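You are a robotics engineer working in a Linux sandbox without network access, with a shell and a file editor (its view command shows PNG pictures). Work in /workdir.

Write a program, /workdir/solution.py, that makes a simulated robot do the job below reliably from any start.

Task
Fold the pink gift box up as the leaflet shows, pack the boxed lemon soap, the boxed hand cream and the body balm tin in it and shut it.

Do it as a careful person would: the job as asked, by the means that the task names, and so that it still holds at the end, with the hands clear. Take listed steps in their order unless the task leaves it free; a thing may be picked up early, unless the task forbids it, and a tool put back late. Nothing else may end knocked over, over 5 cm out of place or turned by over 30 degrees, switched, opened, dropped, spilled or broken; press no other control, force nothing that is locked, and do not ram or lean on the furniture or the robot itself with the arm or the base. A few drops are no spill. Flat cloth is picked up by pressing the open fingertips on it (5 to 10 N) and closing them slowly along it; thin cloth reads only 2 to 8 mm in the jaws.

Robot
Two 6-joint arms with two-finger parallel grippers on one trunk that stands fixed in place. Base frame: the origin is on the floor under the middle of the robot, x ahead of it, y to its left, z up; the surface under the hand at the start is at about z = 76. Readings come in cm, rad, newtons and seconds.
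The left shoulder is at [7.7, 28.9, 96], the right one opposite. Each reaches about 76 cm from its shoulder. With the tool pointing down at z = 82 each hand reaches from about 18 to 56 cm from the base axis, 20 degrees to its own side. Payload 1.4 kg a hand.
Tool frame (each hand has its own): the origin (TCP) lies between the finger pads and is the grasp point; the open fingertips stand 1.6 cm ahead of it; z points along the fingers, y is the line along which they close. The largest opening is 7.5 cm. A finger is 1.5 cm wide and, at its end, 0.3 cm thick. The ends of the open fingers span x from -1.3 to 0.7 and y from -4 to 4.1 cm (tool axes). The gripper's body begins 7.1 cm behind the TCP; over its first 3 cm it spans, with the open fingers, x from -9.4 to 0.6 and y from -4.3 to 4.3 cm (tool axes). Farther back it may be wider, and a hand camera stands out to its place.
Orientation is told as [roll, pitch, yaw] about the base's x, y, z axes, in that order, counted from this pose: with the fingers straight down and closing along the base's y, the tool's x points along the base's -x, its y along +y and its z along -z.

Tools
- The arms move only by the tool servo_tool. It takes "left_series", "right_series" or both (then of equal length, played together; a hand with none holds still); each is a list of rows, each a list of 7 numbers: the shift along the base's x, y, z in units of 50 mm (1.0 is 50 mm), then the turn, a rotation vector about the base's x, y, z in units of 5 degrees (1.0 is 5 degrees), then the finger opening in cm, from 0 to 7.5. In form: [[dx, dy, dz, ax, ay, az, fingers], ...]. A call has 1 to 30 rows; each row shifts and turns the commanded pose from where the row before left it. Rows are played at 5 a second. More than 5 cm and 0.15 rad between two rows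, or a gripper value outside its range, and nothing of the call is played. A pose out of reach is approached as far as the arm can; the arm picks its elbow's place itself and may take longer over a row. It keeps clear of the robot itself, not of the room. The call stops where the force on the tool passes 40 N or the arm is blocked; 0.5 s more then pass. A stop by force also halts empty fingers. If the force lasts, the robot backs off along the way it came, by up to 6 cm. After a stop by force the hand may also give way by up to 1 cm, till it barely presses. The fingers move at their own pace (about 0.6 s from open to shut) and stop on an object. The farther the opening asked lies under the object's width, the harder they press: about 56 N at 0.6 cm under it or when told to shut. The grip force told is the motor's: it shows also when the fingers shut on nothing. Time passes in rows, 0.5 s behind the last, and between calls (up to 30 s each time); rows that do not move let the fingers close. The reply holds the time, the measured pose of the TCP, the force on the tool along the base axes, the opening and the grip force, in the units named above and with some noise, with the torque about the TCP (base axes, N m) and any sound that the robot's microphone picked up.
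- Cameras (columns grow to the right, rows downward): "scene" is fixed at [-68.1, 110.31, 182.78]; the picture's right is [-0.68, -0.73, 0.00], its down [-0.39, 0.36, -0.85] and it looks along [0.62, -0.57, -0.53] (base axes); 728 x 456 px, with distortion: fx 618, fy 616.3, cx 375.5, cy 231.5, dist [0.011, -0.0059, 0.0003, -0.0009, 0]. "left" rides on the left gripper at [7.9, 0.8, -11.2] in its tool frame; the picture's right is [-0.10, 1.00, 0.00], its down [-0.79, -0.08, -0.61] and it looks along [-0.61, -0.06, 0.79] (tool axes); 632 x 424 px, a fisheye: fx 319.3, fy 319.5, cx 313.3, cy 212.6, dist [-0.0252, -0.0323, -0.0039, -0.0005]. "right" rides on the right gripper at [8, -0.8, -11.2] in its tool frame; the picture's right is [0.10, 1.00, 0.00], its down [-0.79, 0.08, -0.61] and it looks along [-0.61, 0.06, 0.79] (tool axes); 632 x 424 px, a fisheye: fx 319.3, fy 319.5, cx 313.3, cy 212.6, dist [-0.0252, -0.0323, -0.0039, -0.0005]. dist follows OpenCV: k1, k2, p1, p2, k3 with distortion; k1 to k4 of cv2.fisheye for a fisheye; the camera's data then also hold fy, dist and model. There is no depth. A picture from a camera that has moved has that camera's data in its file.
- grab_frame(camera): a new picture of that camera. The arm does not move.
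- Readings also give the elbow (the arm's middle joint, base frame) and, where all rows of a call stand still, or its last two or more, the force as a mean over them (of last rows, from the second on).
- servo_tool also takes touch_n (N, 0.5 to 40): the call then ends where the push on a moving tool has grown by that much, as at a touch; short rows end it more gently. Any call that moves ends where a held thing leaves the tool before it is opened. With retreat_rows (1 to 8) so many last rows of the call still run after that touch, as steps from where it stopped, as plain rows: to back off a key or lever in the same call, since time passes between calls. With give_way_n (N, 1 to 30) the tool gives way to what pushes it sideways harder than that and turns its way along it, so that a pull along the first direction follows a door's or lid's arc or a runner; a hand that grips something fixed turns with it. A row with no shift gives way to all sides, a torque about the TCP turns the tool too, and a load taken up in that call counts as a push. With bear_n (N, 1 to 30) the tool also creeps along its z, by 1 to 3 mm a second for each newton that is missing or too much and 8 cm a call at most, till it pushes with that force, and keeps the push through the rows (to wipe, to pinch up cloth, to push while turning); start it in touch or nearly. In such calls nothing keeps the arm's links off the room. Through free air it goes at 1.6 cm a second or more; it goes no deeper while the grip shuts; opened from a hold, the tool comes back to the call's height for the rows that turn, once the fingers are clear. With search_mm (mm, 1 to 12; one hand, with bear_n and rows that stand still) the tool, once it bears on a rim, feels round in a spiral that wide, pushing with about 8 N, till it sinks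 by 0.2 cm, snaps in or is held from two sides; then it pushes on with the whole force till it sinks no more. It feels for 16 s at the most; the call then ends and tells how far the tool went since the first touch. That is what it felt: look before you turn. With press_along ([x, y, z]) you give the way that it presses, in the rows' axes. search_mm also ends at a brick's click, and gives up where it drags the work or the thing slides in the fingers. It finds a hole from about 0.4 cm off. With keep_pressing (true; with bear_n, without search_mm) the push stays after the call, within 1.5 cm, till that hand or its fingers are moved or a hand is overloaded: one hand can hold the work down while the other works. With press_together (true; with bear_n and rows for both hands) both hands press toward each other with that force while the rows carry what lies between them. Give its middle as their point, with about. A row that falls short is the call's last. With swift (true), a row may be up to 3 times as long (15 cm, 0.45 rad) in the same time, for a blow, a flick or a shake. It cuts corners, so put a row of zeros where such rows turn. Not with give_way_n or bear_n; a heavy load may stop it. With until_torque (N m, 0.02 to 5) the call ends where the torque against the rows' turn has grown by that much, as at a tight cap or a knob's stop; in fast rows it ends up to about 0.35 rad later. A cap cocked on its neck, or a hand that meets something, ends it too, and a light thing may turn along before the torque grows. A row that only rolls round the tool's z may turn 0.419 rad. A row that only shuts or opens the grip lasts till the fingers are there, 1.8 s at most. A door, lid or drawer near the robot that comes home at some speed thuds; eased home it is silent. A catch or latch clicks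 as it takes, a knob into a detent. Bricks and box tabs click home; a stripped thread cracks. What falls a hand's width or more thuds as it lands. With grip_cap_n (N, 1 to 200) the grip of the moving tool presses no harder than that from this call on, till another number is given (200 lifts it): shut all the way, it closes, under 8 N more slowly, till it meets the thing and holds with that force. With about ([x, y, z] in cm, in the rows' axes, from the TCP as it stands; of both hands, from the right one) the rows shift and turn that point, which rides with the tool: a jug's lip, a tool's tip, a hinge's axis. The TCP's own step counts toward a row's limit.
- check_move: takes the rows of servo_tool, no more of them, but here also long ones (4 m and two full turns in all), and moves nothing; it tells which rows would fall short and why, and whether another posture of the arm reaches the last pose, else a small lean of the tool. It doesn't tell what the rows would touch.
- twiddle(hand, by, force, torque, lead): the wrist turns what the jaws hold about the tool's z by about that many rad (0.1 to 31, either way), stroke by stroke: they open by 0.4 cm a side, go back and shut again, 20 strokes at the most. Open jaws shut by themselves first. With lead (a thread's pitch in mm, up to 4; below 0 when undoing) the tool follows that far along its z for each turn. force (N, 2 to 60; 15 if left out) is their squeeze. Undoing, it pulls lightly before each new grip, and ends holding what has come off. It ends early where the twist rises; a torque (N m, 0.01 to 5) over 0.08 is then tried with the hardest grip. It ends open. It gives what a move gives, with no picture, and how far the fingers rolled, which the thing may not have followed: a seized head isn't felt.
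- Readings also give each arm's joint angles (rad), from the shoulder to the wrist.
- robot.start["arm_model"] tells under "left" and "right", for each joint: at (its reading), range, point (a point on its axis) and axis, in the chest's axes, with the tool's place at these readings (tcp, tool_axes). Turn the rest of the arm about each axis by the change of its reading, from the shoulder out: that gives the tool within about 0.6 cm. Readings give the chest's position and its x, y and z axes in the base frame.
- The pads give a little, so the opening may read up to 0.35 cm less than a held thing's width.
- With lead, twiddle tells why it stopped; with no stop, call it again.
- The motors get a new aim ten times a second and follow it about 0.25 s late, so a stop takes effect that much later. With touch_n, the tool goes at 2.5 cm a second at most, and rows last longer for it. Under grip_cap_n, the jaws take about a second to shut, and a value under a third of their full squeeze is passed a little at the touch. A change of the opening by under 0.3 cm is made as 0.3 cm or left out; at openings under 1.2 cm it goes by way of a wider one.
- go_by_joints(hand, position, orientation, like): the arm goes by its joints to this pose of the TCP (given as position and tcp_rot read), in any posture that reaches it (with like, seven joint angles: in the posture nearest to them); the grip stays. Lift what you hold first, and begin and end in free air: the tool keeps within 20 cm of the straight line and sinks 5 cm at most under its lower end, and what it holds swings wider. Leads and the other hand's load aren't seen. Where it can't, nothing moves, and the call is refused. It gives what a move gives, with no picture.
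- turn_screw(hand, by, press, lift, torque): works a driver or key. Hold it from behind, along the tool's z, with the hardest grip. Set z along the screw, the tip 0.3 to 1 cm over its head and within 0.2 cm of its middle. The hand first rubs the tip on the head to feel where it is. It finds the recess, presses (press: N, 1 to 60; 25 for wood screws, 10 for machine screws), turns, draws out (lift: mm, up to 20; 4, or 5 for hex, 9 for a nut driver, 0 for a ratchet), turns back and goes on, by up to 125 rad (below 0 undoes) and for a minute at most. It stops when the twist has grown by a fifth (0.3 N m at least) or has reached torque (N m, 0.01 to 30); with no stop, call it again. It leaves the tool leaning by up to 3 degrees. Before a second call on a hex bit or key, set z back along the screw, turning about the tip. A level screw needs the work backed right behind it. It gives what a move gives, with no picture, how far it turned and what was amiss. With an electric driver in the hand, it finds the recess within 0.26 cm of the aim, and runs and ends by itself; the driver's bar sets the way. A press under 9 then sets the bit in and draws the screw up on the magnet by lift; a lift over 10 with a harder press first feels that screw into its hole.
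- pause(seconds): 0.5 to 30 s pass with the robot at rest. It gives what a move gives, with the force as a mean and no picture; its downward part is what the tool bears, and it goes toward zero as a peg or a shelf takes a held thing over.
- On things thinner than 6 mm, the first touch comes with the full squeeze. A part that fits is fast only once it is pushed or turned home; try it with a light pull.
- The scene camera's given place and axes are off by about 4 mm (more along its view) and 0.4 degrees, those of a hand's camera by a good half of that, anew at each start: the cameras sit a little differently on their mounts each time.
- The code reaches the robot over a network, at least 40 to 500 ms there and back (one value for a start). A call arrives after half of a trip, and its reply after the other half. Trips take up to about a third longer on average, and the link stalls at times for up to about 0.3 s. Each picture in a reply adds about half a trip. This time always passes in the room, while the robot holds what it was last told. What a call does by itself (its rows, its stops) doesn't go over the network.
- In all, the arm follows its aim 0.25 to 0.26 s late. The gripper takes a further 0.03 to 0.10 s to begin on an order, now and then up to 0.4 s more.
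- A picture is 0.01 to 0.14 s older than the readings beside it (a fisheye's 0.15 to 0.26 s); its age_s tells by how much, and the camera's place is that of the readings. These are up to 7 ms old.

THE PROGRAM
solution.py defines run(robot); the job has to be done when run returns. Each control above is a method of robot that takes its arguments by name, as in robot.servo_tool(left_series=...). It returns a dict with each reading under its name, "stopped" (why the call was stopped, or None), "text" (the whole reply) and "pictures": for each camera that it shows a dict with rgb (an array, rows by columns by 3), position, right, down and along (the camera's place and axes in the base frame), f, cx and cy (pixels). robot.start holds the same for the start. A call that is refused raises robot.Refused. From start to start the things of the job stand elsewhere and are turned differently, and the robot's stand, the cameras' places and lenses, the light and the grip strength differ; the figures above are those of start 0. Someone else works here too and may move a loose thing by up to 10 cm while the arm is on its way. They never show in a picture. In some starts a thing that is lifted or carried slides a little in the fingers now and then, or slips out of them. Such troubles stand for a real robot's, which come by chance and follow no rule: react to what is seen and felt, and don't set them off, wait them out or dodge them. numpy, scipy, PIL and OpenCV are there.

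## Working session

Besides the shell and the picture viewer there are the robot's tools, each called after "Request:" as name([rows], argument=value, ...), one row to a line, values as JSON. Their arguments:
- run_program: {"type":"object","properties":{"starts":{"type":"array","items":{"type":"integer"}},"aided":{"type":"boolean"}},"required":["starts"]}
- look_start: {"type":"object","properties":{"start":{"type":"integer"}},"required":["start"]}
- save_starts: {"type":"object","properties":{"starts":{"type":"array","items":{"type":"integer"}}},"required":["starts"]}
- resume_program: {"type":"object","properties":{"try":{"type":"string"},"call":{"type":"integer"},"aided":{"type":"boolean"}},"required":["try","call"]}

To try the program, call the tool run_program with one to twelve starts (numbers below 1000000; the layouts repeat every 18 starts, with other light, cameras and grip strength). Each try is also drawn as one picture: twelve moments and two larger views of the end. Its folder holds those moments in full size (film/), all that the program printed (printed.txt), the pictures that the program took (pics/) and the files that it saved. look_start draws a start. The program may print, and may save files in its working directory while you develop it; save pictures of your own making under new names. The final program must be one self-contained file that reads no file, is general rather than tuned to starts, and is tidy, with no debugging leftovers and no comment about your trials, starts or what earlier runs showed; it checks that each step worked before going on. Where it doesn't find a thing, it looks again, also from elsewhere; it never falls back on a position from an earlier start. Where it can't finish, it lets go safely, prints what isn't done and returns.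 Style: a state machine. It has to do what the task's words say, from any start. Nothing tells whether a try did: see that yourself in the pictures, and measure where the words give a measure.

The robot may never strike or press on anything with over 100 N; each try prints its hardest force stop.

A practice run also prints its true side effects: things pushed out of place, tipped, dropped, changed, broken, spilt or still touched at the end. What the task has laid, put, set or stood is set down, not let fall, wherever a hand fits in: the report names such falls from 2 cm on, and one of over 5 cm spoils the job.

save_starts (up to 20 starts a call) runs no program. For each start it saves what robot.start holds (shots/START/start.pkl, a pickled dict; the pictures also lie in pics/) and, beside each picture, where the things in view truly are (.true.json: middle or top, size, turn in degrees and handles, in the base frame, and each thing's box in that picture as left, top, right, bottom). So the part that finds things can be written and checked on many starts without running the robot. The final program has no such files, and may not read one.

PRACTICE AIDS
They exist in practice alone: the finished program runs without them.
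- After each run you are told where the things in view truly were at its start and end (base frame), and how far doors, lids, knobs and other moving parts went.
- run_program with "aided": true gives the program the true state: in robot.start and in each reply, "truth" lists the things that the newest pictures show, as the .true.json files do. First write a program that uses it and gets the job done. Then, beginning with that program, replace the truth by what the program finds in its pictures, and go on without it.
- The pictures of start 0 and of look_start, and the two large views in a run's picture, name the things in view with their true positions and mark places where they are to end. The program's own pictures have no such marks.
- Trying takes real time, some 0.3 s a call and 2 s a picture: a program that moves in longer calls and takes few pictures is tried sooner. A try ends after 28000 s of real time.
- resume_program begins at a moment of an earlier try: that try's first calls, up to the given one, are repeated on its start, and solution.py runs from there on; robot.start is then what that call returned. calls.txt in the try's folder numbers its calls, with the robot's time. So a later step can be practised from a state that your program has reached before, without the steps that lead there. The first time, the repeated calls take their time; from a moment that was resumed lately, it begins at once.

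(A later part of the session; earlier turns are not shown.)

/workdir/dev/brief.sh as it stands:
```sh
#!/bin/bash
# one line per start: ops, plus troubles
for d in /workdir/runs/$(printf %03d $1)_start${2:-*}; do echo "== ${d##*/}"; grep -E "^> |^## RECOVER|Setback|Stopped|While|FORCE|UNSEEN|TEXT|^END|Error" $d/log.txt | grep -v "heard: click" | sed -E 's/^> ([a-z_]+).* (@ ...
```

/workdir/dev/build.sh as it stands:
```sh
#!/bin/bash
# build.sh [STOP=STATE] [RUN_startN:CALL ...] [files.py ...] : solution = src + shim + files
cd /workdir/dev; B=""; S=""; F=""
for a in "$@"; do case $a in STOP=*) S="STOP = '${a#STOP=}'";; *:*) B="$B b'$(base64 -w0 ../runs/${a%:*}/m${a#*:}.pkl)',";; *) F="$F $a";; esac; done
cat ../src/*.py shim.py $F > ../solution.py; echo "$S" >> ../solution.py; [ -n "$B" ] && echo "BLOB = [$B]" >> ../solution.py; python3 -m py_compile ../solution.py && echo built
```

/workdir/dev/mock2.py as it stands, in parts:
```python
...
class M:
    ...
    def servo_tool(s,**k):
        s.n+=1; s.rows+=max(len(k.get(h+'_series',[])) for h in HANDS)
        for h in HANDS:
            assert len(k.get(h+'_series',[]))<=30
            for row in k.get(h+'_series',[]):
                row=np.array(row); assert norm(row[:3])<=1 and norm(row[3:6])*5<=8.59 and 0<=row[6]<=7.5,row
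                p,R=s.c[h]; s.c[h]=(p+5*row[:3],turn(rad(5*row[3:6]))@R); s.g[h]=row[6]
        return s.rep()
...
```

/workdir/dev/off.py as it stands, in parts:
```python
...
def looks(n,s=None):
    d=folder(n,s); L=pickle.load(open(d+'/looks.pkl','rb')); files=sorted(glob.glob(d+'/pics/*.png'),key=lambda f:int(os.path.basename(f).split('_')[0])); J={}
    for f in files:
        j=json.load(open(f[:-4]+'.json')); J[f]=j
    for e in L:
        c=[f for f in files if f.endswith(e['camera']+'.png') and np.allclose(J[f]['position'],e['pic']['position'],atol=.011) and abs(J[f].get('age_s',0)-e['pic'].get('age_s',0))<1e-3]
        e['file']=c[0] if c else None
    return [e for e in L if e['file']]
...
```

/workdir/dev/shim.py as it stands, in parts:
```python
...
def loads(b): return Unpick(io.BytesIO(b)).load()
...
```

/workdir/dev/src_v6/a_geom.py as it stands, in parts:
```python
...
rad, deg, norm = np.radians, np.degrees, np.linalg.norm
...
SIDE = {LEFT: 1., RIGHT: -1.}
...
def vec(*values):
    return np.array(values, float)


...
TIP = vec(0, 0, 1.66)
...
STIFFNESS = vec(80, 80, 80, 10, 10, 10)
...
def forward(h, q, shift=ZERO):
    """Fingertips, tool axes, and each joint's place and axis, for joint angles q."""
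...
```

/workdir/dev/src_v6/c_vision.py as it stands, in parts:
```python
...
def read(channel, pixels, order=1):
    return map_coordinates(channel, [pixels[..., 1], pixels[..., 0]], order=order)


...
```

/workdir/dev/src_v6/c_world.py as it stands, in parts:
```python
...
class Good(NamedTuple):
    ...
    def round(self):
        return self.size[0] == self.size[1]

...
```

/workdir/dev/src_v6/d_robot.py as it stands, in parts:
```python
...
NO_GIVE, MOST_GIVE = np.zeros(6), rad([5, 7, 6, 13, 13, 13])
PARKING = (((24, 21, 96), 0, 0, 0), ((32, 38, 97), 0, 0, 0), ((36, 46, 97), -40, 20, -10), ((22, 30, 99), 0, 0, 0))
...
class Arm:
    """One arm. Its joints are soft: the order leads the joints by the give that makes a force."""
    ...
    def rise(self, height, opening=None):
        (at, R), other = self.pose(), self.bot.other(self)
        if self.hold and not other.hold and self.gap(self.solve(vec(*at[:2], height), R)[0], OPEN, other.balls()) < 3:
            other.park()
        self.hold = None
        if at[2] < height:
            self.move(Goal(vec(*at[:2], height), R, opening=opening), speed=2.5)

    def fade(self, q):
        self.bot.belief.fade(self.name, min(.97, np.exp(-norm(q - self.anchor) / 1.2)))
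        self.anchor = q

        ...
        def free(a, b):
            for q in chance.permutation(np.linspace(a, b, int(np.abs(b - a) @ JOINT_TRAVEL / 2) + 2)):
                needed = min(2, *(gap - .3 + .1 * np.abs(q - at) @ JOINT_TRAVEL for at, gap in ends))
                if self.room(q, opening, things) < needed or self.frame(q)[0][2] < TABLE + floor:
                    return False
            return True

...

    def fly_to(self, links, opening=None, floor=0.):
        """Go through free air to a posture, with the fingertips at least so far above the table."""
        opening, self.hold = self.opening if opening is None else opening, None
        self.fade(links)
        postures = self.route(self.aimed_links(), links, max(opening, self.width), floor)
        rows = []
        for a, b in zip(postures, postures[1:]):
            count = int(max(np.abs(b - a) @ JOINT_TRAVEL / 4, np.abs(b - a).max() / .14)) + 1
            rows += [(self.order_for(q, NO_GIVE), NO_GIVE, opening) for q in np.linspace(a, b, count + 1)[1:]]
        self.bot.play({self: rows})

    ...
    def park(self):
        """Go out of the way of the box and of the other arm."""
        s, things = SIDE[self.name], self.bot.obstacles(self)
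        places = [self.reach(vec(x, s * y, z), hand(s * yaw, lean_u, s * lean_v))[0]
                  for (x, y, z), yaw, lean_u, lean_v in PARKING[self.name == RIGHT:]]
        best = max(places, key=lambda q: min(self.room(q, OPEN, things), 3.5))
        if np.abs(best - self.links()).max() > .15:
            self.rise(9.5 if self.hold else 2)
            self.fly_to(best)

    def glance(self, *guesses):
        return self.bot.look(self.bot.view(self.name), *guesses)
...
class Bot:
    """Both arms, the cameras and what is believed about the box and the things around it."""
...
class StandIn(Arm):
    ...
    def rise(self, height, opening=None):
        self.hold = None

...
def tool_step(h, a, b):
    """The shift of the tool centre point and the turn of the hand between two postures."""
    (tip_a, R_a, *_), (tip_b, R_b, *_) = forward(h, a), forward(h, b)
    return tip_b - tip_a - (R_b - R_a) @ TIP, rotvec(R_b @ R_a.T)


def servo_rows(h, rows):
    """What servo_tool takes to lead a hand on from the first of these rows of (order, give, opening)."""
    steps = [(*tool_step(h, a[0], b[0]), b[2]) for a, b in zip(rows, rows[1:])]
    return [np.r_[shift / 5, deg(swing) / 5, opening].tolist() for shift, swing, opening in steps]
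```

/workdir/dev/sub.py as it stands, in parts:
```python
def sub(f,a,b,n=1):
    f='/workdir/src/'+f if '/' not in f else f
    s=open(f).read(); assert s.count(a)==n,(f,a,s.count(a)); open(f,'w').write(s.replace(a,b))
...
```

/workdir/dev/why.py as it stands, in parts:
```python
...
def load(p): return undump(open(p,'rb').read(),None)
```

Request:
run_program(starts=[85,86,88], aided=true)

```text
start 85: the program ran to its end; ended at 977 s after 550 calls; force stops 0; side effects: none; picture: runs/106_start85/film.png
truly, at the start (base frame, cm): pink gift box middle [31.8, 6.3, 76.1], turned 156.0 degrees; boxed lemon soap middle [56.9, 12.6, 78.3], turned -93.0 degrees; pink gift box inside top [31.8, 6.1, 76.3], turned 156.0 degrees; boxed hand cream middle [55.8, -1.4, 78.3], turned -93.0 degrees; body balm tin middle [54.8, -13.8, 78.2], turned -95.0 degrees; pink gift box wall top middle [37.7, 19.1, 76.1], turned to -0.0 degrees (shut 90.0, open 0.0); pink gift box front wall middle [36.5, 16.5, 76.1], turned to -0.0 degrees (shut 90.0, open 0.0); pink gift box inner wall middle [38.9, 21.7, 76.1], turned to -0.0 degrees (shut 90.0, open 0.0); pink gift box left lid wing middle [32.3, -18.4, 76.1], turned to 0.0 degrees (shut 90.0, open 0.0); pink gift box left back ear middle [37.8, -8.7, 76.1], turned to 0.0 degrees (shut 90.0, open 0.0); pink gift box right front ear middle [25.9, 21.4, 76.1], turned to -0.0 degrees (shut 90.0, open 0.0); pink gift box lid middle [22.7, -13.7, 76.1], turned to -0.0 degrees (shut 90.0, open 0.0); pink gift box back wall middle [27.2, -3.9, 76.1], turned to -0.0 degrees (shut 90.0, open 0.0); pink gift box right side middle [21.2, 11.2, 76.1], turned to 0.0 degrees (shut 90.0, open 0.0); pink gift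 box left front ear middle [47.1, 11.7, 76.1], turned to -0.0 degrees (shut 90.0, open 0.0); pink gift box lid flap middle [18.5, -23.0, 76.1], turned to 0.0 degrees (shut 90.0, open 0.0)
truly, at the end (base frame, cm): pink gift box middle [33.5, -0.5, 76.1], turned -178.0 degrees; pink gift box wall top middle [33.2, 7.9, 81.3], turned to 86.8 degrees (shut 90.0, open 0.0); pink gift box right front ear middle [26.9, 7.6, 78.7], turned to 89.6 degrees (shut 90.0, open 0.0); pink gift box front wall middle [33.2, 8.2, 78.7], turned to 89.4 degrees (shut 90.0, open 0.0); pink gift box inner wall middle [33.2, 7.5, 78.8], turned to 92.4 degrees (shut 90.0, open 0.0); pink gift box right side middle [24.3, -0.8, 78.7], turned to 89.5 degrees (shut 90.0, open 0.0); pink gift box right lid wing middle [24.8, -1.1, 78.9], turned to 88.7 degrees (shut 90.0, open 0.0); pink gift box lid middle [33.5, -1.0, 80.9], turned to 93.1 degrees (shut 90.0, open 0.0); pink gift box left side middle [42.6, -0.1, 78.7], turned to 89.5 degrees (shut 90.0, open 0.0); pink gift box back wall middle [33.8, -9.2, 78.7], turned to 89.2 degrees (shut 90.0, open 0.0); pink gift box right back ear middle [27.5, -9.0, 78.7], turned to 89.6 degrees (shut 90.0, open 0.0); gift box leaflet middle [43.0, 47.9, 89.3], turned -91.0 degrees; gift board middle [55.9, 0.1, 76.5], turned -95.0 degrees
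truly, parts that move: pink gift box wall top turns from 90 (shut) to 0 (open) degrees: -0 at the start, -0.1 to 89.4 on the way, 86.8 at the end; pink gift box front wall turns from 90 (shut) to 0 (open) degrees: -0 at the start, -0.1 to 91.3 on the way, 89.4 at the end; pink gift box inner wall turns from 90 (shut) to 0 (open) degrees: -0 at the start, -0 to 126.1 on the way, 92.4 at the end; pink gift box left lid wing turns from 90 (shut) to 0 (open) degrees: 0 at the start, -0.4 to 155.6 on the way, 90 at the end; pink gift box left back ear turns from 90 (shut) to 0 (open) degrees: 0 at the start, -9.3 to 149.5 on the way, 89.6 at the end; pink gift box right front ear turns from 90 (shut) to 0 (open) degrees: -0 at the start, -20.1 to 149.5 on the way, 89.6 at the end; pink gift box lid turns from 90 (shut) to 0 (open) degrees: -0 at the start, -0.9 to 93.1 on the way, 93.1 at the end; pink gift box back wall turns from 90 (shut) to 0 (open) degrees: -0 at the start, -2.2 to 90.5 on the way, 89.2 at the end

start 86: the program ran to its end; ended at 1117 s after 498 calls; force stops 0; side effects: none; picture: runs/106_start86/film.png
truly, at the start (base frame, cm): pink gift box middle [39.0, -9.6, 76.1], turned 170.0 degrees; boxed lemon soap middle [61.9, 11.3, 78.3], turned -91.0 degrees; pink gift box inside top [38.9, -9.8, 76.3], turned 170.0 degrees; boxed hand cream middle [61.1, -2.7, 78.3], turned -91.0 degrees; body balm tin middle [60.5, -15.2, 78.2], turned -93.0 degrees; gift box leaflet middle [44.6, 47.3, 89.3], turned -102.0 degrees; pink gift box right side middle [27.4, -7.5, 76.1], turned to 0.0 degrees (shut 90.0, open 0.0); pink gift box right back ear middle [25.4, -18.5, 76.1], turned to 0.0 degrees (shut 90.0, open 0.0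); pink gift box back wall middle [36.9, -20.7, 76.1], turned to -0.0 degrees (shut 90.0, open 0.0); pink gift box right lid wing middle [24.4, -29.6, 76.1], turned to 0.0 degrees (shut 90.0, open 0.0); pink gift box right front ear middle [29.5, 3.5, 76.1], turned to -0.0 degrees (shut 90.0, open 0.0); pink gift box lid middle [35.0, -31.2, 76.1], turned to 0.0 degrees (shut 90.0, open 0.0); pink gift box front wall middle [41.0, 1.4, 76.1], turned to -0.0 degrees (shut 90.0, open 0.0); pink gift box left side middle [50.5, -11.8, 76.1], turned to 0.0 degrees (shut 90.0, open 0.0); pink gift box left back ear middle [48.4, -22.8, 76.1], turned to 0.0 degrees (shut 90.0, open 0.0); pink gift box wall top middle [41.5, 4.2, 76.1], turned to -0.0 degrees (shut 90.0, open 0.0)
truly, at the end (base frame, cm): pink gift box middle [33.2, -2.3, 76.1], turned 180.0 degrees; pink gift box wall top middle [33.2, 6.0, 81.3], turned to 82.5 degrees (shut 90.0, open 0.0); pink gift box right front ear middle [27.0, 6.1, 78.7], turned to 89.6 degrees (shut 90.0, open 0.0); pink gift box front wall middle [33.2, 6.4, 78.7], turned to 89.5 degrees (shut 90.0, open 0.0); pink gift box inner wall middle [33.2, 5.7, 78.8], turned to 96.6 degrees (shut 90.0, open 0.0); pink gift box right side middle [24.0, -2.3, 78.7], turned to 89.5 degrees (shut 90.0, open 0.0); pink gift box right lid wing middle [24.4, -2.5, 78.9], turned to 89.1 degrees (shut 90.0, open 0.0); pink gift box lid middle [33.2, -2.8, 80.9], turned to 92.6 degrees (shut 90.0, open 0.0); pink gift box back wall middle [33.1, -11.0, 78.7], turned to 89.7 degrees (shut 90.0, open 0.0); pink gift box right back ear middle [26.8, -10.6, 78.7], turned to 89.6 degrees (shut 90.0, open 0.0); pink gift box left lid wing middle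 [41.9, -2.6, 78.9], turned to 90.1 degrees (shut 90.0, open 0.0); pink gift box left side middle [42.3, -2.4, 78.7], turned to 89.5 degrees (shut 90.0, open 0.0); gift box leaflet middle [44.6, 47.3, 89.3], turned -102.0 degrees
truly, parts that move: pink gift box right side turns from 90 (shut) to 0 (open) degrees: 0 at the start, 0 to 142.2 on the way, 89.5 at the end; pink gift box right back ear turns from 90 (shut) to 0 (open) degrees: 0 at the start, -16.5 to 150.5 on the way, 89.6 at the end; pink gift box back wall turns from 90 (shut) to 0 (open) degrees: -0 at the start, -2 to 90.5 on the way, 89.7 at the end; pink gift box right lid wing turns from 90 (shut) to 0 (open) degrees: 0 at the start, -0.4 to 153.5 on the way, 89.1 at the end; pink gift box right front ear turns from 90 (shut) to 0 (open) degrees: -0 at the start, -16.5 to 150.9 on the way, 89.6 at the end; pink gift box lid turns from 90 (shut) to 0 (open) degrees: 0 at the start, -1.2 to 92.6 on the way, 92.6 at the end; pink gift box front wall turns from 90 (shut) to 0 (open) degrees: -0 at the start, -0.1 to 90.6 on the way, 89.5 at the end; pink gift box left side turns from 90 (shut) to 0 (open) degrees: 0 at the start, 0 to 147.2 on the way, 89.5 at the end

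start 88: the program ran to its end; ended at 1118 s after 593 calls; force stops 0; side effects: none; picture: runs/106_start88/film.png
truly, at the start (base frame, cm): pink gift box middle [29.8, -14.9, 76.1], turned -160.0 degrees; boxed lemon soap middle [56.6, 7.1, 78.3], turned -85.0 degrees; pink gift box inside top [29.9, -15.1, 76.3], turned -160.0 degrees; boxed hand cream middle [57.4, -6.9, 78.3], turned -85.0 degrees; body balm tin middle [58.0, -19.3, 78.2], turned -87.0 degrees; pink gift box inner wall middle [23.9, 0.9, 76.1], turned to 0.0 degrees (shut 90.0, open 0.0); pink gift box wall top middle [24.9, -1.7, 76.1], turned to -0.0 degrees (shut 90.0, open 0.0); pink gift box front wall middle [25.9, -4.4, 76.1], turned to -0.0 degrees (shut 90.0, open 0.0); pink gift box left front ear middle [36.8, -0.3, 76.1], turned to -0.0 degrees (shut 90.0, open 0.0); pink gift box back wall middle [33.8, -25.5, 76.1], turned to -0.0 degrees (shut 90.0, open 0.0); pink gift box right side middle [18.8, -19.0, 76.1], turned to 0.0 degrees (shut 90.0, open 0.0); pink gift box right front ear middle [14.9, -8.5, 76.1], turned to -0.0 degrees (shut 90.0, open 0.0); pink gift box right back ear middle [22.8, -29.5, 76.1], turned to 0.0 degrees (shut 90.0, open 0.0); pink gift box left side middle [40.8, -10.8, 76.1], turned to 0.0 degrees (shut 90.0, open 0.0); pink gift box left back ear middle [44.7, -21.3, 76.1], turned to 0.0 degrees (shut 90.0, open 0.0); pink gift box lid middle [37.5, -35.5, 76.1], turned to 0.0 degrees (shut 90.0, open 0.0)
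truly, at the end (base frame, cm): pink gift box middle [32.9, -6.1, 76.1], turned -179.0 degrees; pink gift box wall top middle [32.7, 2.3, 81.3], turned to 83.5 degrees (shut 90.0, open 0.0); pink gift box right front ear middle [26.5, 2.1, 78.7], turned to 89.6 degrees (shut 90.0, open 0.0); pink gift box front wall middle [32.7, 2.6, 78.7], turned to 89.5 degrees (shut 90.0, open 0.0); pink gift box lid flap middle [32.7, 1.4, 79.5], turned to 88.2 degrees (shut 90.0, open 0.0); pink gift box inner wall middle [32.7, 1.9, 78.8], turned to 95.6 degrees (shut 90.0, open 0.0); pink gift box back wall middle [33.1, -14.8, 78.7], turned to 87.4 degrees (shut 90.0, open 0.0); gift box leaflet middle [45.3, 37.7, 89.3], turned -85.0 degrees; pink gift box right lid wing middle [24.2, -6.6, 79.5], turned to 89.0 degrees (shut 90.0, open 0.0); pink gift box right side middle [23.7, -6.3, 78.7], turned to 89.4 degrees (shut 90.0, open 0.0); pink gift box lid middle [32.9, -6.8, 81.4], turned to 91.3 degrees (shut 90.0, open 0.0); pink gift box left side middle [42.1, -5.9, 78.7], turned to 89.3 degrees (shut 90.0, open 0.0)
truly, parts that move: pink gift box inner wall turns from 90 (shut) to 0 (open) degrees: 0 at the start, 0 to 127.5 on the way, 95.6 at the end; pink gift box wall top turns from 90 (shut) to 0 (open) degrees: -0 at the start, -0.1 to 86.5 on the way, 83.5 at the end; pink gift box front wall turns from 90 (shut) to 0 (open) degrees: -0 at the start, -0.2 to 90.8 on the way, 89.5 at the end; pink gift box left front ear turns from 90 (shut) to 0 (open) degrees: -0 at the start, -27.9 to 144.4 on the way, 89.6 at the end; pink gift box back wall turns from 90 (shut) to 0 (open) degrees: -0 at the start, -2 to 90.5 on the way, 87.4 at the end; pink gift box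 right side turns from 90 (shut) to 0 (open) degrees: 0 at the start, 0 to 143.8 on the way, 89.4 at the end; pink gift box right front ear turns from 90 (shut) to 0 (open) degrees: -0 at the start, -21 to 150.4 on the way, 89.6 at the end; pink gift box right back ear turns from 90 (shut) to 0 (open) degrees: 0 at the start, -20.9 to 149.3 on the way, 89.4 at the end
```

```bash
cd /workdir/dev; export OMP_NUM_THREADS=1; ./brief.sh 106; cat > sync2.py <<'EOF'
exec(open('off.py').read())
import matplotlib; matplotlib.use('Agg'); import matplotlib.pyplot as plt
EOF
python3 -c "import matplotlib; print(matplotlib.__version__)"; cat > sync2.py <<'EOF'
exec(open('off.py').read())
for d in sorted(glob.glob('/workdir/runs/106_*')):
    T=pickle.load(open(d+'/takes.pkl','rb'))
    for k in (0,1):
        X=[];Y=[];S=[]
        for e in T:
            a=e['arms'][k]; tip,R,P,A=forward(a['name'],a['joints']); tcp=tip-R@TIP
            tau=np.cross(A,tcp-P)/100@a['force']+A@a['moment']
            X.append(tau); Y.append(a['order']-a['joints']); S.append(np.r_[tool_step(a['name'],a['joints']-tau/STIFFNESS,a['order'])])
        X,Y,S=map(np.array,(X,Y,S))
        print(d[-7:],k,'slope',[round(float(np.polyfit(X[:,j],Y[:,j],1)[0]*STIFFNESS[j]),2) for j in range(6)],'res deg',deg(Y+X/STIFFNESS).std(0),'raw',deg(np.median(abs(Y),0)))
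        print('    offset pos mean',S[:,:3].mean(0),'sd',S[:,:3].std(0),'max',abs(S[:,:3]).max(0),'rot sd',deg(S[:,3:].std(0)),'max',deg(abs(S[:,3:]).max(0)))
EOF
python3 sync2.py
```

```text
== 106_start85
drag@16 drag@24 lo_farS@32 lo_farS@47 liftS@62 creaseS@83 carry@94 lo_nearS@108 lo_nearS@127 liftS@147 creaseS@168 carry@180 ear@194 ear@211 
     ? Ffe 2/15 sd1.1 88/86 UNSEEN
     ? Ffe 2/15 sd1.1 88/86 UNSEEN
ear@226 ear@244 loF@258 carry@283 prefoldF@298 rollF@319 clickF@342 level@355 carry@373 raise_lid@386 hold@386 hold@400 wing@405 wing@419 hold@433 flap@439 pack@458 pack@476 pack@495 shut_lid@510 lid_stays_shut@544 
   END DONE calls 550 sim 978 real 929 fw89 wt87 iw92 bw89 l93 f87 Fs90 Ffe90 Fbe90? Fw90 Ns90 Nfe90 Nbe90 Nw89
== 106_start86
drag@16 lo_farS@24 lo_farS@39 liftS@54 creaseS@76 carry@88 lo_nearS@102 liftS@121 creaseS@140 carry@152 ear@166 ear@183 
     ? Ffe 4/15 sd1.1 95/87 UNSEEN
     ? Ffe 4/15 sd1.1 95/87 UNSEEN
ear@199 ear@217 loF@231 prefoldF@255 rollF@276 
     TEXT 294 stopped in row 3 (left hand): the held thing left the tool; the commanded p [2.46, 0.0] [0. 1.]
clickF@299 level@310 raise_lid@328 hold@328 hold@342 wing@347 
     ? Nw 17/39 sd2.5 91/90 UNSEEN
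     ? Nw 17/39 sd2.5 91/90 UNSEEN
wing@363 hold@377 flap@383 pack@402 pack@423 pack@442 shut_lid@460 lid_stays_shut@492 
   END DONE calls 498 sim 1117 real 1003 fw90 wt82 iw97 bw90 l93 f88 Fs90? Ffe90 Fbe90? Fw90? Ns90 Nfe90 Nbe90 Nw89
== 106_start88
drag@16 lo_farS@24 lo_farS@41 liftS@54 creaseS@73 carry@87 lo_nearS@101 lo_nearS@120 liftS@140 creaseS@161 carry@173 ear@187 ear@204 ear@218 ear@238 carry@252 loF@267 carry@289 prefoldF@302 rollF@321 clickF@343 level@356 carry@376 raise_lid@389 hold@389 hold@403 wing@407 wing@421 hold@435 flap@441 pack@460 pack@480 
     TEXT 497 left hand out of reach, approached as far as the arm can: row 21 (row 21: the arm would meet the robot's body; short by 0.4 cm and 0.017 rad)
   Setback: an arm fell short of its place.
   ## RECOVER @497 t953 fw90? wt85? iw94? bw38 f56 Fs89 Ffe90? Fbe86 Fw89 Ns91 Nfe90? Nbe87 Nw89 [33. -2. -3.] [7.5, 6.17]
pack@507 pack@527 carry@542 shut_lid@556 lid_stays_shut@587 
   END DONE calls 593 sim 1118 real 1040 fw90 wt84 iw96 bw87 l91? f88 Fs89? Ffe90 Fbe89 Fw89? Ns89 Nfe90? Nbe89 Nw89
start85 0 slope [-0.89, -1.03, -1.04, -0.59, -0.93, -0.65] res deg [0.23 0.51 0.44 1.9  0.67 0.38] raw [0.14 0.5  0.65 0.45 0.47 0.23]
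    offset pos mean [ 0.06 -0.02  0.06] sd [0.71 0.67 0.39] max [3.45 2.56 1.72] rot sd [1.72 1.83 0.4 ] max [6.4  8.26 1.98]
start85 1 slope [-0.89, -0.98, -1.05, -0.54, -0.88, -0.6] res deg [0.24 0.53 0.46 1.91 0.66 0.38] raw [0.2  0.65 0.6  0.58 0.41 0.35]
    offset pos mean [-0.14  0.14  0.05] sd [0.85 0.44 0.43] max [3.93 2.1  3.3 ] rot sd [1.14 2.23 0.4 ] max [ 5.16 10.44  1.82]
start86 0 slope [-0.84, -1.02, -0.97, -0.67, -0.96, -0.61] res deg [0.24 0.49 0.39 1.72 0.67 0.37] raw [0.18 0.58 0.5  0.57 0.46 0.25]
    offset pos mean [ 0.01  0.09 -0.01] sd [0.71 0.53 0.45] max [3.24 2.84 2.46] rot sd [1.38 1.79 0.42] max [6.29 7.86 1.62]
start86 1 slope [-0.84, -1.13, -0.91, -0.57, -0.91, -0.72] res deg [0.49 0.83 1.03 2.03 0.9  0.78] raw [0.25 0.95 0.64 0.69 0.69 0.24]
    offset pos mean [0.06 0.13 0.12] sd [0.88 0.5  0.47] max [3.63 2.54 3.06] rot sd [1.23 2.27 0.53] max [5.13 9.61 2.01]
start88 0 slope [-0.87, -0.98, -1.12, -0.68, -0.78, -0.73] res deg [0.27 0.73 0.79 2.02 0.73 0.46] raw [0.14 0.57 0.63 0.46 0.39 0.33]
    offset pos mean [ 0.05 -0.04  0.02] sd [0.73 0.67 0.42] max [2.96 2.96 2.22] rot sd [1.76 1.84 0.47] max [7.95 7.78 2.11]
start88 1 slope [-0.72, -1.05, -0.91, -0.46, -0.87, -0.56] res deg [0.23 0.54 0.4  2.07 0.7  0.44] raw [0.15 0.64 0.46 0.31 0.39 0.26]
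    offset pos mean [-0.07  0.09 -0.03] sd [0.95 0.49 0.51] max [3.93 2.1  3.13] rot sd [1.26 2.45 0.45] max [5.61 9.76 2.01]Traceback (most recent call last):
  File "<string>", line 1, in <module>
    import matplotlib; print(matplotlib.__version__)
    ^^^^^^^^^^^^^^^^^
ModuleNotFoundError: No module named 'matplotlib'
```

```bash
cd /workdir/dev; export OMP_NUM_THREADS=1; cat > sync3.py <<'EOF'
exec(open('off.py').read())
for d in sorted(glob.glob(sys.argv[1])):
    T=pickle.load(open(d+'/takes.pkl','rb'))
    for k in (0,1):
        last=None; out=[]; free=[]
        for p,e in zip(T,T[1:]):
            a,b=p['arms'][k],e['arms'][k]
            moved=not np.allclose(a['order'],e['before'][k][0])
            if moved:
                if last is not None:
                    sh,sw=tool_step(a['name'],last,a['joints'])
                    if norm(sh)>.45: out.append((e['n'],round(float(norm(sh)),1),round(float(deg(norm(sw))),1)))
                last=b['joints']
                if not b['give'].any() and norm(b['force'])<6: free.append((e['n'],*tool_step(a['name'],b['joints'],b['order'])[0]))
        print(d[-7:],k,out)
        F=np.array(free)
        print('   free offsets by 100 calls:',*[np.median(F[(F[:,0]//100)==i,1:],0).round(1) for i in range(6) if ((F[:,0]//100)==i).any()],'max',norm(F[:,1:],axis=1).max().round(2))
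EOF
python3 sync3.py '/workdir/runs/106_*'
```

```text
start85 0 [(353, 0.8, 3.0), (500, 0.7, 0.7)]
   free offsets by 100 calls: [ 0. -0. -0.] [-0.  -0.   0.1] [ 0.2 -0.1  0.5] [ 0.1 -0.2  0.3] [ 0.  -0.2  0.1] [ 0.2 -0.2  0.7] max 1.63
start85 1 [(46, 1.3, 2.4), (61, 0.6, 2.2), (536, 0.7, 1.1)]
   free offsets by 100 calls: [ 0.   0.1 -0.1] [0.1 0.1 0.1] [0.1 0.1 0.3] [0.  0.1 0. ] [0.  0.1 0.3] [0.1 0.1 0.6] max 1.37
start86 0 [(181, 0.5, 1.1), (308, 0.8, 3.1)]
   free offsets by 100 calls: [-0. -0. -0.] [0.1 0.  0. ] [-0. -0. -0.] [-0.  -0.   0.4] [ 0.2 -0.   0.7] max 1.26
start86 1 [(215, 0.6, 1.6), (295, 0.6, 1.9), (420, 1.2, 0.6)]
   free offsets by 100 calls: [ 0.1 -0.  -0. ] [0.1 0.  0.1] [0.2 0.  0.2] [0.1 0.4 0.3] [0.2 0.5 0.9] max 1.82
start88 0 [(354, 0.8, 4.0)]
   free offsets by 100 calls: [ 0. -0. -0.] [-0.  -0.1 -0.1] [ 0.2 -0.1  0.5] [ 0.1 -0.1  0.3] [ 0.2 -0.3  0.3] [ 0.5 -0.1  0.1] max 1.12
start88 1 [(465, 0.6, 1.0), (524, 0.5, 0.5)]
   free offsets by 100 calls: [-0.   0.1 -0. ] [0.1 0.  0.1] [0.  0.1 0.2] [-0.   0.1  0.3] [-0.1  0.   0.1] [0.1 0.1 0.3] max 1.33
```

```bash
cd /workdir/dev; export OMP_NUM_THREADS=1; python3 - <<'EOF'
exec(open('off.py').read())
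T=pickle.load(open('/workdir/runs/106_start85/takes.pkl','rb'))
for e in T:
    if 39<=e['n']<=48 or 56<=e['n']<=62:
        a=e['arms'][1]; tip,R,*_=forward('right',a['joints'])
        print(e['n'],e['pause'],(tip-R@TIP).round(2),a['width'],a['force'],tool_step('right',a['joints'],a['order'])[0].round(1))
EOF
grep -n "bot.wait\|\.wait(" ../src/*.py
```

```text
39 True [ 40.62 -13.45  77.51] 6.6 [ 0.2  0.9 21.7] [-0.5 -0.4 -4.8]
40 False [ 40.29 -13.24  78.07] 6.53 [ 0.6  0.5 22.3] [-1.2 -0.7 -4.3]
41 True [ 40.29 -13.24  78.07] 6.53 [ 0.3  0.9 23.1] [-1.2 -0.7 -4.3]
42 False [ 40.04 -13.04  78.33] 6.37 [-0.1  0.1 21.6] [-2.2 -0.7 -4.3]
43 True [ 40.04 -13.05  78.33] 6.37 [ 0.9  1.  23. ] [-2.2 -0.7 -4.3]
44 False [ 39.68 -12.88  78.17] 3.95 [-1.5  2.3 20.7] [-2.5 -0.7 -4.1]
45 True [ 38.65 -12.33  77.61] 0.0 [-4.2  2.4 17.7] [-1.5 -1.2 -3.6]
46 False [ 40.07 -13.38  84.08] 7.49 [ 0.4  0.7 -1.2] [0.2 0.1 0.6]
48 False [ 41.15 -13.73  83.92] 7.49 [-2.8 -1.4  0.1] [ 0.   0.1 -0.2]
56 True [ 41.32 -13.52  77.49] 6.6 [-0.7  0.  22.7] [-0.7 -0.6 -4.9]
57 False [ 40.96 -13.3   78.06] 6.5 [ 0.5  0.5 22.1] [-1.2 -0.7 -4.5]
58 True [ 40.96 -13.3   78.06] 6.5 [ 0.   0.6 22. ] [-1.2 -0.7 -4.5]
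59 False [ 40.69 -13.15  78.33] 6.4 [ 1.   1.7 22.5] [-2.1 -0.6 -4.5]
60 True [ 41.23 -13.31  78.24] 4.78 [-1.  -0.3 20. ] [-2.7 -0.5 -4.4]
61 False [ 40.9  -13.35  84.09] 7.49 [ 0.7  1.1 -1.1] [0.2 0.  0.7]
../src/e_fold.py:106:            bot.wait(angle / 6)
../src/e_fold.py:125:    bot.wait(4)
../src/e_fold.py:194:    bot.wait(6)
../src/e_fold.py:229:    bot.wait(4)
../src/e_fold.py:278:    bot.wait(3)
../src/e_fold.py:310:    bot.wait(4)
../src/e_fold.py:312:    bot.wait(3)
../src/e_fold.py:389:        bot.wait(2)
../src/f_lid.py:45:    bot.wait(4)
../src/f_lid.py:77:    bot.wait(4)
../src/f_lid.py:105:    bot.wait(4)
../src/f_lid.py:172:    bot.wait(4)
```

```bash
cd /workdir/dev; export OMP_NUM_THREADS=1; cat > sync4.py <<'EOF'
exec(open('off.py').read())
for d in sorted(glob.glob(sys.argv[1])):
    T=pickle.load(open(d+'/takes.pkl','rb'))
    for k in (0,1):
        park=[]; big=[]
        for p,e in zip(T,T[1:]):
            a,b=p['arms'][k],e['arms'][k]
            if np.allclose(a['order'],e['before'][k][0]): continue
            sh,sw=tool_step(a['name'],b['joints'],b['order']); tip=forward(a['name'],b['order'])[0]
            if not b['give'].any():
                if norm(tip-vec(*[(24,21,96),(32,-38,97)][k]))<4: park.append(f"{e['n']}:{sh[0]:.1f},{sh[1]:.1f},{sh[2]:.1f}")
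                if norm(sh)>1.3: big.append(f"{e['n']}:{norm(sh):.1f}cm/{deg(norm(sw)):.0f}d/{norm(b['force']):.0f}N")
        print(d[-7:],k,'park',*park); print('    big',*big)
EOF
python3 sync4.py '/workdir/runs/106_*'
```

```text
start85 0 park 10:0.1,0.1,0.4 96:-0.2,0.3,0.1 128:0.3,0.1,0.4 148:0.3,0.1,0.3 195:-0.1,0.2,0.1 260:0.3,0.0,0.5 299:-0.1,-0.0,0.1 456:0.2,-0.1,0.4 550:0.2,-0.2,0.4
    big 364:1.4cm/2d/2N 500:1.6cm/2d/5N
start85 1 park 3:-0.2,0.2,0.3 63:-0.3,0.2,0.3 182:0.0,-0.0,0.5 228:0.0,-0.1,0.1 284:-0.4,-0.1,0.3 357:0.0,-0.2,0.0 400:-0.2,0.1,0.2 433:0.1,0.1,0.0 451:0.0,0.1,0.2 493:0.2,0.0,0.2 545:0.1,-0.1,0.6
    big 481:1.4cm/2d/2N
start86 0 park 10:-0.2,0.3,-0.1 90:-0.1,0.2,-0.0 122:0.2,0.1,0.2 167:-0.2,0.2,-0.0 233:0.2,0.2,0.3 256:-0.1,0.2,-0.1 400:0.2,0.2,0.4 498:0.1,0.1,0.5
    big
start86 1 park 3:-0.1,-0.1,0.1 55:-0.3,0.0,0.1 154:0.1,-0.2,0.3 201:0.1,-0.2,0.2 312:0.3,0.3,0.3 342:0.0,0.5,0.6 377:0.3,0.2,0.4 395:0.3,0.3,0.4 440:0.1,0.3,0.1 493:0.2,0.1,0.8
    big 409:1.8cm/1d/1N 410:1.7cm/1d/5N 411:1.5cm/3d/2N
start88 0 park 10:-0.2,0.2,0.0 89:0.2,0.0,0.4 121:0.2,-0.0,0.3 141:0.2,-0.0,0.3 188:-0.2,0.0,0.0 254:0.2,-0.0,0.2 290:-0.2,0.3,0.0 458:0.2,-0.0,0.4 500:0.2,0.1,-0.0 503:0.5,0.1,0.0 593:0.7,0.0,0.3
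    big
start88 1 park 3:0.0,0.0,-0.3 55:-0.3,0.0,0.1 175:0.0,-0.2,0.5 220:0.0,-0.2,0.0 358:0.0,-0.2,0.1 403:-0.1,0.1,0.5 435:-0.0,-0.2,-0.1 453:-0.0,-0.0,-0.1 495:-0.2,-0.3,0.1 543:-0.0,-0.3,0.1 588:-0.1,-0.3,0.2
    big 515:1.3cm/2d/6N
```

```bash
cd /workdir/dev; export OMP_NUM_THREADS=1; cat > sync5.py <<'EOF'
exec(open('off.py').read())
allv=[]
for d in sorted(glob.glob('/workdir/runs/08[23]_*')+glob.glob('/workdir/runs/095_*')):
    per={'left':[], 'right':[]}
    for e in pickle.load(open(d+'/looks.pkl','rb')):
        for a in loads(e['state'])['arms']:
            tip=forward(a['name'],a['order'])[0]; s=SIDE[a['name']]
            if e['call'] and any(norm(tip-vec(x,s*y,z))<3.5 for (x,y,z),*_ in PARKING) and not a['give'].any():
                sh=tool_step(a['name'],a['joints'],a['order'])[0]; per[a['name']].append((norm(sh),e['call'])); allv.append(norm(sh))
    stops=[l.split()[1] for l in open(d+'/log.txt') if l.startswith('  TEXT') and ('stopped' in l or 'reach' in l)]
    print(d[-11:],*[f"{k[0]} med {np.median([v for v,_ in p]):.2f} max {max(p)[0]:.2f}@{max(p)[1]}" for k,p in per.items()],stops)
print(np.percentile(allv,[50,90,99,100]))
EOF
python3 sync5.py
```

```text
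082_start54 l med 0.44 max 0.88@237 r med 0.33 max 0.46@587 ['226']
082_start56 l med 0.27 max 0.62@301 r med 0.60 max 1.25@471 ['52', '255', '338', '464']
082_start57 l med 0.33 max 0.49@427 r med 0.70 max 1.13@520 ['317']
082_start59 l med 0.29 max 0.45@413 r med 0.22 max 0.53@197 []
082_start60 l med 0.25 max 0.38@12 r med 0.48 max 1.02@162 ['34', '312', '313']
082_start62 l med 0.27 max 0.45@436 r med 0.21 max 0.52@510 []
083_start65 l med 0.38 max 0.59@283 r med 0.70 max 0.88@411 ['164', '353']
083_start67 l med 0.28 max 0.50@422 r med 0.27 max 0.52@260 []
083_start68 l med 0.17 max 0.27@402 r med 0.38 max 0.72@5 ['410']
083_start69 l med 0.30 max 0.46@299 r med 0.25 max 0.57@558 []
083_start70 l med 0.20 max 0.36@89 r med 0.70 max 1.08@405 ['36']
083_start71 l med 0.25 max 0.46@271 r med 0.26 max 0.56@155 []
095_start73 l med 0.40 max 0.72@372 r med 0.52 max 0.93@689 ['37', '139']
095_start76 l med 0.29 max 0.46@91 r med 0.27 max 0.51@57 []
095_start79 l med 0.25 max 0.44@104 r med 0.24 max 0.70@19 []
095_start81 l med 0.27 max 0.57@589 r med 0.30 max 0.57@277 ['161']
095_start82 l med 0.30 max 0.44@12 r med 0.22 max 0.57@149 []
095_start84 l med 0.22 max 0.48@258 r med 0.32 max 0.80@514 []
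[0.31 0.63 0.96 1.25]
```

```bash
cd /workdir/dev; cat sub.py; python3 - <<'EOF'
from sub import *
f='d_robot.py'
sub(f,'''    def fly_to(self, links, opening=None, floor=0.):
        """Go through free air to a posture, with the fingertips at least so far above the table."""
        opening, self.hold = self.opening if opening is None else opening, None
        self.fade(links)
''','''    def check_order(self, tolerance):
        """The robot drops an order without a word if the hand shifts between two calls; a free hand then hangs far from it."""
        if norm(self.force) < 6 and norm(tool_step(self.name, self.joints, self.order)[0]) > tolerance:
            self.order, self.give = self.joints, NO_GIVE

    def fly_to(self, links, opening=None, floor=0.):
        """Go through free air to a posture, with the fingertips at least so far above the table."""
        opening, self.hold = self.opening if opening is None else opening, None
        self.check_order(2.2)
        self.fade(links)
''')
sub(f,'''            self.rise(9.5 if self.hold else 2)
            self.fly_to(best)
''','''            self.rise(9.5 if self.hold else 2)
            self.fly_to(best)
            self.check_order(1.1)
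''')
EOF
diff ../src/d_robot.py src_v6/d_robot.py; sed -n 175,420p ../src/e_fold.py
```

```text
def sub(f,a,b,n=1):
    f='/workdir/src/'+f if '/' not in f else f
    s=open(f).read(); assert s.count(a)==n,(f,a,s.count(a)); open(f,'w').write(s.replace(a,b))
def between(f,a,b,new):
    f='/workdir/src/'+f if '/' not in f else f
    s=open(f).read(); i=s.index(a); j=s.index(b,i) if b else len(s); open(f,'w').write(s[:i]+new+s[j:])
202,206d201
<     def check_order(self, tolerance):
<         """The robot drops an order without a word if the hand shifts between two calls; a free hand then hangs far from it."""
<         if norm(self.force) < 6 and norm(tool_step(self.name, self.joints, self.order)[0]) > tolerance:
<             self.order, self.give = self.joints, NO_GIVE
< 
210d204
<         self.check_order(2.2)
233d226
<             self.check_order(1.1)
    """Press a side far inward for a while, so that it springs back to upright."""
    arm, out, name = side_arm(bot, su), su * U, side_name(su)
    s = SIDE[arm.name]
    R = hand(20, 0, 10) if su == FAR else hand(-90, 15 * room_to_lean(bot), -20)
    above = hand(20, 14, 10) if su == FAR else R
    crease = vec(SIDE_CREASE * su, 3 * s, HALF_CARD)

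    def behind(angle, distance=3.9):
        way = polar(out, UP, angle + 90)
        standoff = HALF_CARD + np.abs(way @ R)[:2] @ (.6, .27)
        return crease + distance * polar(out, UP, angle) - standoff * way

    hold_for_side(bot, su)
    start = min(bot.box[name], 75)
    outside = vec(*behind(start - 10, 4.2)[:2], 0) + out
    arm.hover(outside + 8 * UP, above, opening=SHUT)
    arm.move(Goal(outside + 3 * UP, R))
    arm.follow(*(Goal(behind(a), R) for a in np.linspace(start, 132, 4)), tolerance=1, repeats=3)
    arm.move(Goal(behind(143), R, vec(-5.5 * su, -2 * s, -(10 if su == FAR else 15) - extra)), speed=.5)
    bot.wait(6)
    arm.move(*(Goal(behind(a, r), R) for a, r in ((138, 3.9), (122, 4.2), (106, 4.8), (92, 6.5))), Goal(behind(85, 10), above))
    bot.belief.expect(name, 85, 6)
    bot.belief.loosen(.3, 1, 0)
    arm.inspect(name, {name: 60}, *({ear_name(su, FRONT): a, ear_name(su, BACK): a} for a in (-12, -36)))


def ear_arm(bot, sv):
    return bot.left if sv == FRONT else bot.right


def turn_ear(bot, su, sv, most, rest=88):
    """Pinch an ear, swing it round to some angle, let the crease settle there and bring it back."""
    arm, name = ear_arm(bot, sv), ear_name(su, sv)
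    if bot.box['front wall'] > 45:
        hold_down(bot.left, 0, 3, 15, hand(0, 0, -20))
    else:
        hold_down(bot.other(arm), 0, -11 if sv == FRONT else 12, 16)

    def grasp(angle, distance=4.4):
        crease = vec(SIDE_CREASE * su, EAR_CREASE * sv, 0) + 3.4 * polar(su * U, UP, bot.box[side_name(su)])
        return Goal(crease + distance * polar(sv * V, -su * U, angle), hand((angle - 90) * su * sv))

    flat, outward = bot.box[name] < 35, min(0, bot.box[name] + 8)
    start = (0 if su == FAR else 32) if flat else bot.box[name]
    around = grasp(outward, 4 + .027 * outward).at + .5 * su * U if flat else grasp(start).at
    arm.hover(around + 6 * UP, grasp(start).R, opening=OPEN if flat else 4.)
    if flat:
        arm.follow(Goal(around, grasp(start).R), speed=2, tolerance=.4, repeats=2)
        arm.move(grasp(start), speed=.8, opening=SHUT)
    else:
        start = bot.box[name]
        arm.follow(grasp(start), speed=2, repeats=1)
    pinch(arm, name)
    arm.move(*map(grasp, np.linspace(start, most, 12)[1:]))
    bot.wait(4)
    arm.move(*map(grasp, np.linspace(most, rest, 7)[1:]))
    arm.grip(3.)
    arm.move(Goal(grasp(rest).at + 6 * UP, grasp(rest).R), speed=2.5)
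    bot.belief.expect(name, 86, 6)
    bot.belief.loosen(.3, 1, 2)
    arm.inspect(name, {name: 55}, from_here=False)


# ---------------------------------------------------------------- the front wall

FRONT_CREASE = vec(0, 8.65, HALF_CARD)
FRONT_PANELS = ('front wall', 'wall top', 'inner wall')


def rising(angle):
    return polar(V, UP, angle)


def on_inner_wall(wall, bend, distance, u):
    """A point of the inner wall, with the front wall at one angle and the inner wall bent from it by another."""
    return FRONT_CREASE + u * U + 5.1 * rising(wall) + WALL_TOP * rising(wall + .3 * bend) + distance * rising(wall + bend)


def inner_bend(box):
    return box['wall top'] + box['inner wall']


def expect_front(belief, wall, bend, spread):
    for name, angle in zip(FRONT_PANELS, (wall, .2 * bend, .8 * bend)):
        belief.expect(name, angle, spread)


def loosen_front(bot):
    """Lift the box by its far side, put a finger under the front's edge, and press the box down again over it."""
    left, right = bot.arms
    grasp, u, R = Goal(vec(SIDE_CREASE, -1, 3.4), hand(90, 0, 14)), 3, hand(0, 0, -32)
    pad = finger_toward(R, V, OPEN)

    def under(wall, depth, force=0.):
        return Goal(on_inner_wall(wall, 10, 4.93, u) - depth * rising(58), R, force * rising(wall + 95))

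    take_side(right, FAR, grasp)
    left.hover(vec(u, 21, 4.5), hand(0, 0, -20), pad, OPEN)
    left.follow(Goal(vec(u, 21, .6), R), pad=pad, speed=2, repeats=1)
    right.follow(Goal(grasp.at + 2.2 * UP, rx(rad(3)) @ grasp.R), speed=1, repeats=1)
    left.follow(Goal(vec(u, 17.8, .5), R), pad=pad, speed=1, repeats=1)
    bot.play({right: right.way([grasp._replace(force=-14 * UP)], speed=.5), left: left.way([under(14, 2.6, 2)], pad, speed=.5)})
    left.move(under(24, 2.6, 2.5), under(36, 2.8, 2.5), pad=pad, speed=.7)
    bot.wait(3)
    left.move(under(20, 2.6), Goal(vec(u, 21.5, 2.5), R), Goal(vec(u, 21.5, 7), hand(0, 0, -15)), pad=pad)
    expect_front(bot.belief, 12, 2, 5)
    release_side(right)
    left.inspect('inner wall')


def prefold_front(bot):
    """Pinch the inner wall, lifting it first if it lies low, and bend all three creases of the front."""
    arm, u, opening, R = bot.left, -3, 5.5, hand(0, 0, -35)
    pad, twist = finger_toward(R, V, opening), .22 * U
    wall, bend = bot.box['front wall'], inner_bend(bot.box)

    def under(wall, depth):
        return Goal(on_inner_wall(wall, 14, 4.93, u) - depth * rising(55), R, 2.2 * rising(wall + 97) - 1.5 * rising(wall + 7))

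    def held(wall, bend, force=ZERO, torque=ZERO):
        return Goal(on_inner_wall(wall, bend, 2.5, u), hand(0, 0, wall + bend - 90), force, torque, SHUT)

    hold_down(bot.right, 0, -3.5, 18)
    if wall + bend < 45:
        arm.hover(vec(u, 21, 5), hand(0, 0, -20), pad, opening)
        arm.follow(Goal(vec(u, 20.6, .5), R), pad=pad, speed=2, repeats=2)
        arm.follow(Goal(vec(u, 18.2, .5), R), pad=pad, repeats=0)
        arm.move(under(10, 1.5), under(22, 1.7), under(34, 2.1), under(42, 2.4), pad=pad, speed=.7)
        arm.move(held(42, 14, 2 * rising(140)), speed=.3)
    else:
        R = hand(0, 0, max(-35, wall + bend - 90))
        arm.hover(held(wall, bend).at - 5.5 * R[:, 2], R, opening=opening)
        arm.follow(Goal(held(wall, bend).at, R), speed=1.5, repeats=2)
    pinch(arm, 'inner wall')
    arm.move(held(22, 32, -2 * UP, twist / 2), held(3, 52, -10 * UP, twist), held(2, 80, -13 * UP, twist), held(2, 108, -13 * UP, twist))
    bot.wait(4)
    arm.move(held(22, 82), held(46, 56, 2 * rising(136)), held(58, 44, 4 * rising(148)))
    bot.wait(3)
    arm.move(held(26, 62))
    arm.grip(5.)
    arm.move(Goal(on_inner_wall(26, 62, 7.5, u), hand(0, 0, -10)))
    expect_front(bot.belief, 22, 64, 7)
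    arm.inspect('inner wall')


def fork(wall, bend, u, moment):
    """The hand with one finger behind the front wall and the other on the inner wall, which it bends over."""
    crease, distance = FRONT_CREASE + u * U, np.interp(bend, (120, 168), (3, 2.8))
    upper = on_inner_wall(wall, bend, distance, u) + HALF_CARD * rising(wall + bend - 90)
    height = min(3.6, upper[2] - HALF_CARD)
    lower = crease + height * rising(wall) + .2 * rising(wall - 90)
    span, middle = upper - lower, (upper + lower) / 2
    on_upper = moment / (distance + .4) * rising(wall + bend + 90)
    on_lower = max(0, 20 - np.cross(upper - crease, on_upper)[0]) / height * rising(wall + 90)
    return Goal(middle, hand(0, 0, -deg(np.arctan2(span[2], -span[1]))), on_upper + on_lower,
                np.cross(span / 200, on_upper - on_lower), min(OPEN, norm(span)))


def roll_front(bot):
    """Stand the front wall up and roll the wall top and the inner wall over the ears."""
    arm, u = bot.left, -2.5
    pad, wall, bend = finger_toward(hand(0, 0, -48), V, OPEN), bot.box['front wall'], inner_bend(bot.box)

    def behind(angle, distance, lean, force=0.):
        return Goal(FRONT_CREASE + u * U + distance * rising(angle) + .2 * rising(angle - 90), hand(0, 0, lean),
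                    force * rising(angle + 90))

    hold_down(bot.right, 0, -3.5, 18)
    arm.hover(vec(u, 17, 9), hand(0, 0, -25), pad, OPEN)
    arm.move(Goal(vec(u, 16.5, 4), hand(0, 0, -42)), pad=pad, speed=2)
    arm.follow(behind(wall - 12, 6.2, -48), pad=pad, speed=1.5, repeats=1)
    arm.move(behind(wall - 10, 4.4, -48), pad=pad, speed=.7)
    arm.move(behind(wall + 10, 4.2, -54, 2.5), behind(max(55, wall + 12), 4, -54, 4.5), behind(70, 3.8, -54, 5.5), pad=pad, speed=.6)
    arm.follow(*(behind(angle, 3.6, -54) for angle in (80, 86, 88)), pad=pad, repeats=0)
    lead = ZERO
    for angle in (np.clip(bend, 55, 66), 70, 80, 90, 100, 110, 120, 132, 144, 156, 168):
        goal = fork(86, angle, u, 22 * ramp(angle, min(bend, 66), min(bend, 66) + 45))
        arm.move(goal._replace(at=goal.at + lead), speed=.5, spin=.06)
        lead = np.clip(lead + .6 * (goal.at - arm.where()) * (V + UP), -3, 3)
    arm.move(Goal(vec(u, 8.35, 2.4), hand(), vec(0, -3, -4), opening=SHUT), speed=.4, spin=.06)
    arm.grip(SHUT, rows=2)
    click_front(bot)


def click_front(bot):
    """With the double wall between the fingers, bear down on its top and squeeze it until both tabs go home."""
    arm, R, bot.heard = bot.left, hand(0, -26), ''
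    arm.grip(SHUT, 10, rows=2)
    arm.move(Goal(vec(-4, 8.3, 3.2), hand(0, -12), -3 * U), Goal(vec(-5.5, 8.3, 3.2), R, -3 * U), speed=.6, spin=.06)
    for height, force in ((2.4, 4), (2, 9), (1.6, 15), (1.6, 19)):
        if norm(arm.force) < 26:
            arm.move(Goal(vec(-5.5, 8.3, height), R, -force * UP, .1 * force * V), speed=.4)
    arm.grip(1.8)
    for squeeze in (20, 26, 34, 45):
        if bot.heard.count('click') < 2:
            arm.grip(SHUT, squeeze, rows=8)
            arm.grip(1.8)
    arm.grip(3.)
    arm.move(Goal(vec(-5.5, 8.3, 8), hand(0, -10)))
    arm.move(Goal(vec(0, 9, 10), hand(0, 0, -10)))
    for name, angle in zip(FRONT_PANELS, (90, 78, 102)):
        bot.belief.expect(name, angle, 5)
    bot.belief.loosen(.4, 1.5, 2)
    arm.inspect('front wall', {'front wall': 50, 'wall top': 40, 'inner wall': 70}, {'front wall': 30, 'wall top': 25, 'inner wall': 35})


def level_wall_top(bot):
    """Press on the wall top, first on its middle and then nearer its inner crease, so that the inner wall stands on the base."""
    arm, R = bot.left, hand(-90)
    bot.right.park()
    arm.hover(vec(0, 8, 9), R, opening=SHUT)
    for v in (7.9, 7.6):
        arm.follow(Goal(vec(0, v, 6.2), R))
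        arm.move(Goal(vec(0, v, 5.3), R, -24 * UP), speed=.5)
        bot.wait(2)
        arm.move(Goal(vec(0, v, 8), R))
    arm.rise(9)
    bot.belief.expect('wall top', 86, 3)
    bot.belief.expect('inner wall', 94, 3)
    bot.belief.loosen(.4, 1.5)
    arm.glance()
```

```bash
cd /workdir/runs; grep -h "Setback:" 07[5-9]_*/log.txt 08[0-8]_*/log.txt 095_*/log.txt 106_*/log.txt 098_*/printed.txt 2>/dev/null | sed -E 's/row [0-9]+/row N/; s/[0-9.]+ N/X N/g' | cut -c1-110 | sort | uniq -c | sort -rn; grep -l "not where it was" */log.txt; cat > ../dev/e48.py <<'EOF'
_wait = Bot.wait
RNG = [None]
def wait(self, s):
    _wait(self, s)
    if RNG[0] is None: RNG[0] = np.random.default_rng(int(abs(self.robot.start['left_position'][0]) * 100))
    if RNG[0].random() < .25:
        arm = max(self.arms, key=lambda a: norm(a.give) * RNG[0].random())
        qs = np.linspace(arm.order, arm.joints, 5)
        print('  INJECT', self.robot.n, arm.name, tool_step(arm.name, arm.order, arm.joints)[0].round(1))
        self.robot.servo_tool(**{arm.name + '_series': servo_rows(arm.name, [(q, None, arm.opening) for q in qs])})
Bot.wait = wait
_chk = Arm.check_order
def check_order(self, tolerance):
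    before = self.order; off = tool_step(self.name, self.joints, self.order)[0]; _chk(self, tolerance)
    if self.order is not before: print('  TEXT', self.bot.robot.n, 'resync', self.name, off.round(1), tolerance)
Arm.check_order = check_order
EOF
cd ../dev; sed -n '/^_chk/,$p' e48.py >> shim.py; sed -i '/^_chk/,$d' e48.py; sed -i 's/FORCE|UNSEEN/FORCE|INJECT|UNSEEN/' brief.sh; ./build.sh e48.py
```

```text
      7 Setback: stopped in row N (right hand): the force on the tool passed its limit at X N (the readings are from a
      6 Setback: an arm fell short of its place.
      2 Setback: stopped in row N (left hand): the held thing left the tool; the commanded pose is now the measured on
      1 Setback: the lemon soap is not in the fingers.
      1 Setback: the fingers missed the far wing.
      1 Setback: the body balm tin is not in the fingers.
      1 Setback: stopped in row N (right hand): the held thing left the tool; the commanded pose is now the measured o
      1 Setback: dev drop.
      1 <run_path>.Setback: the near wing is not seen
066_start21/log.txt
built
```

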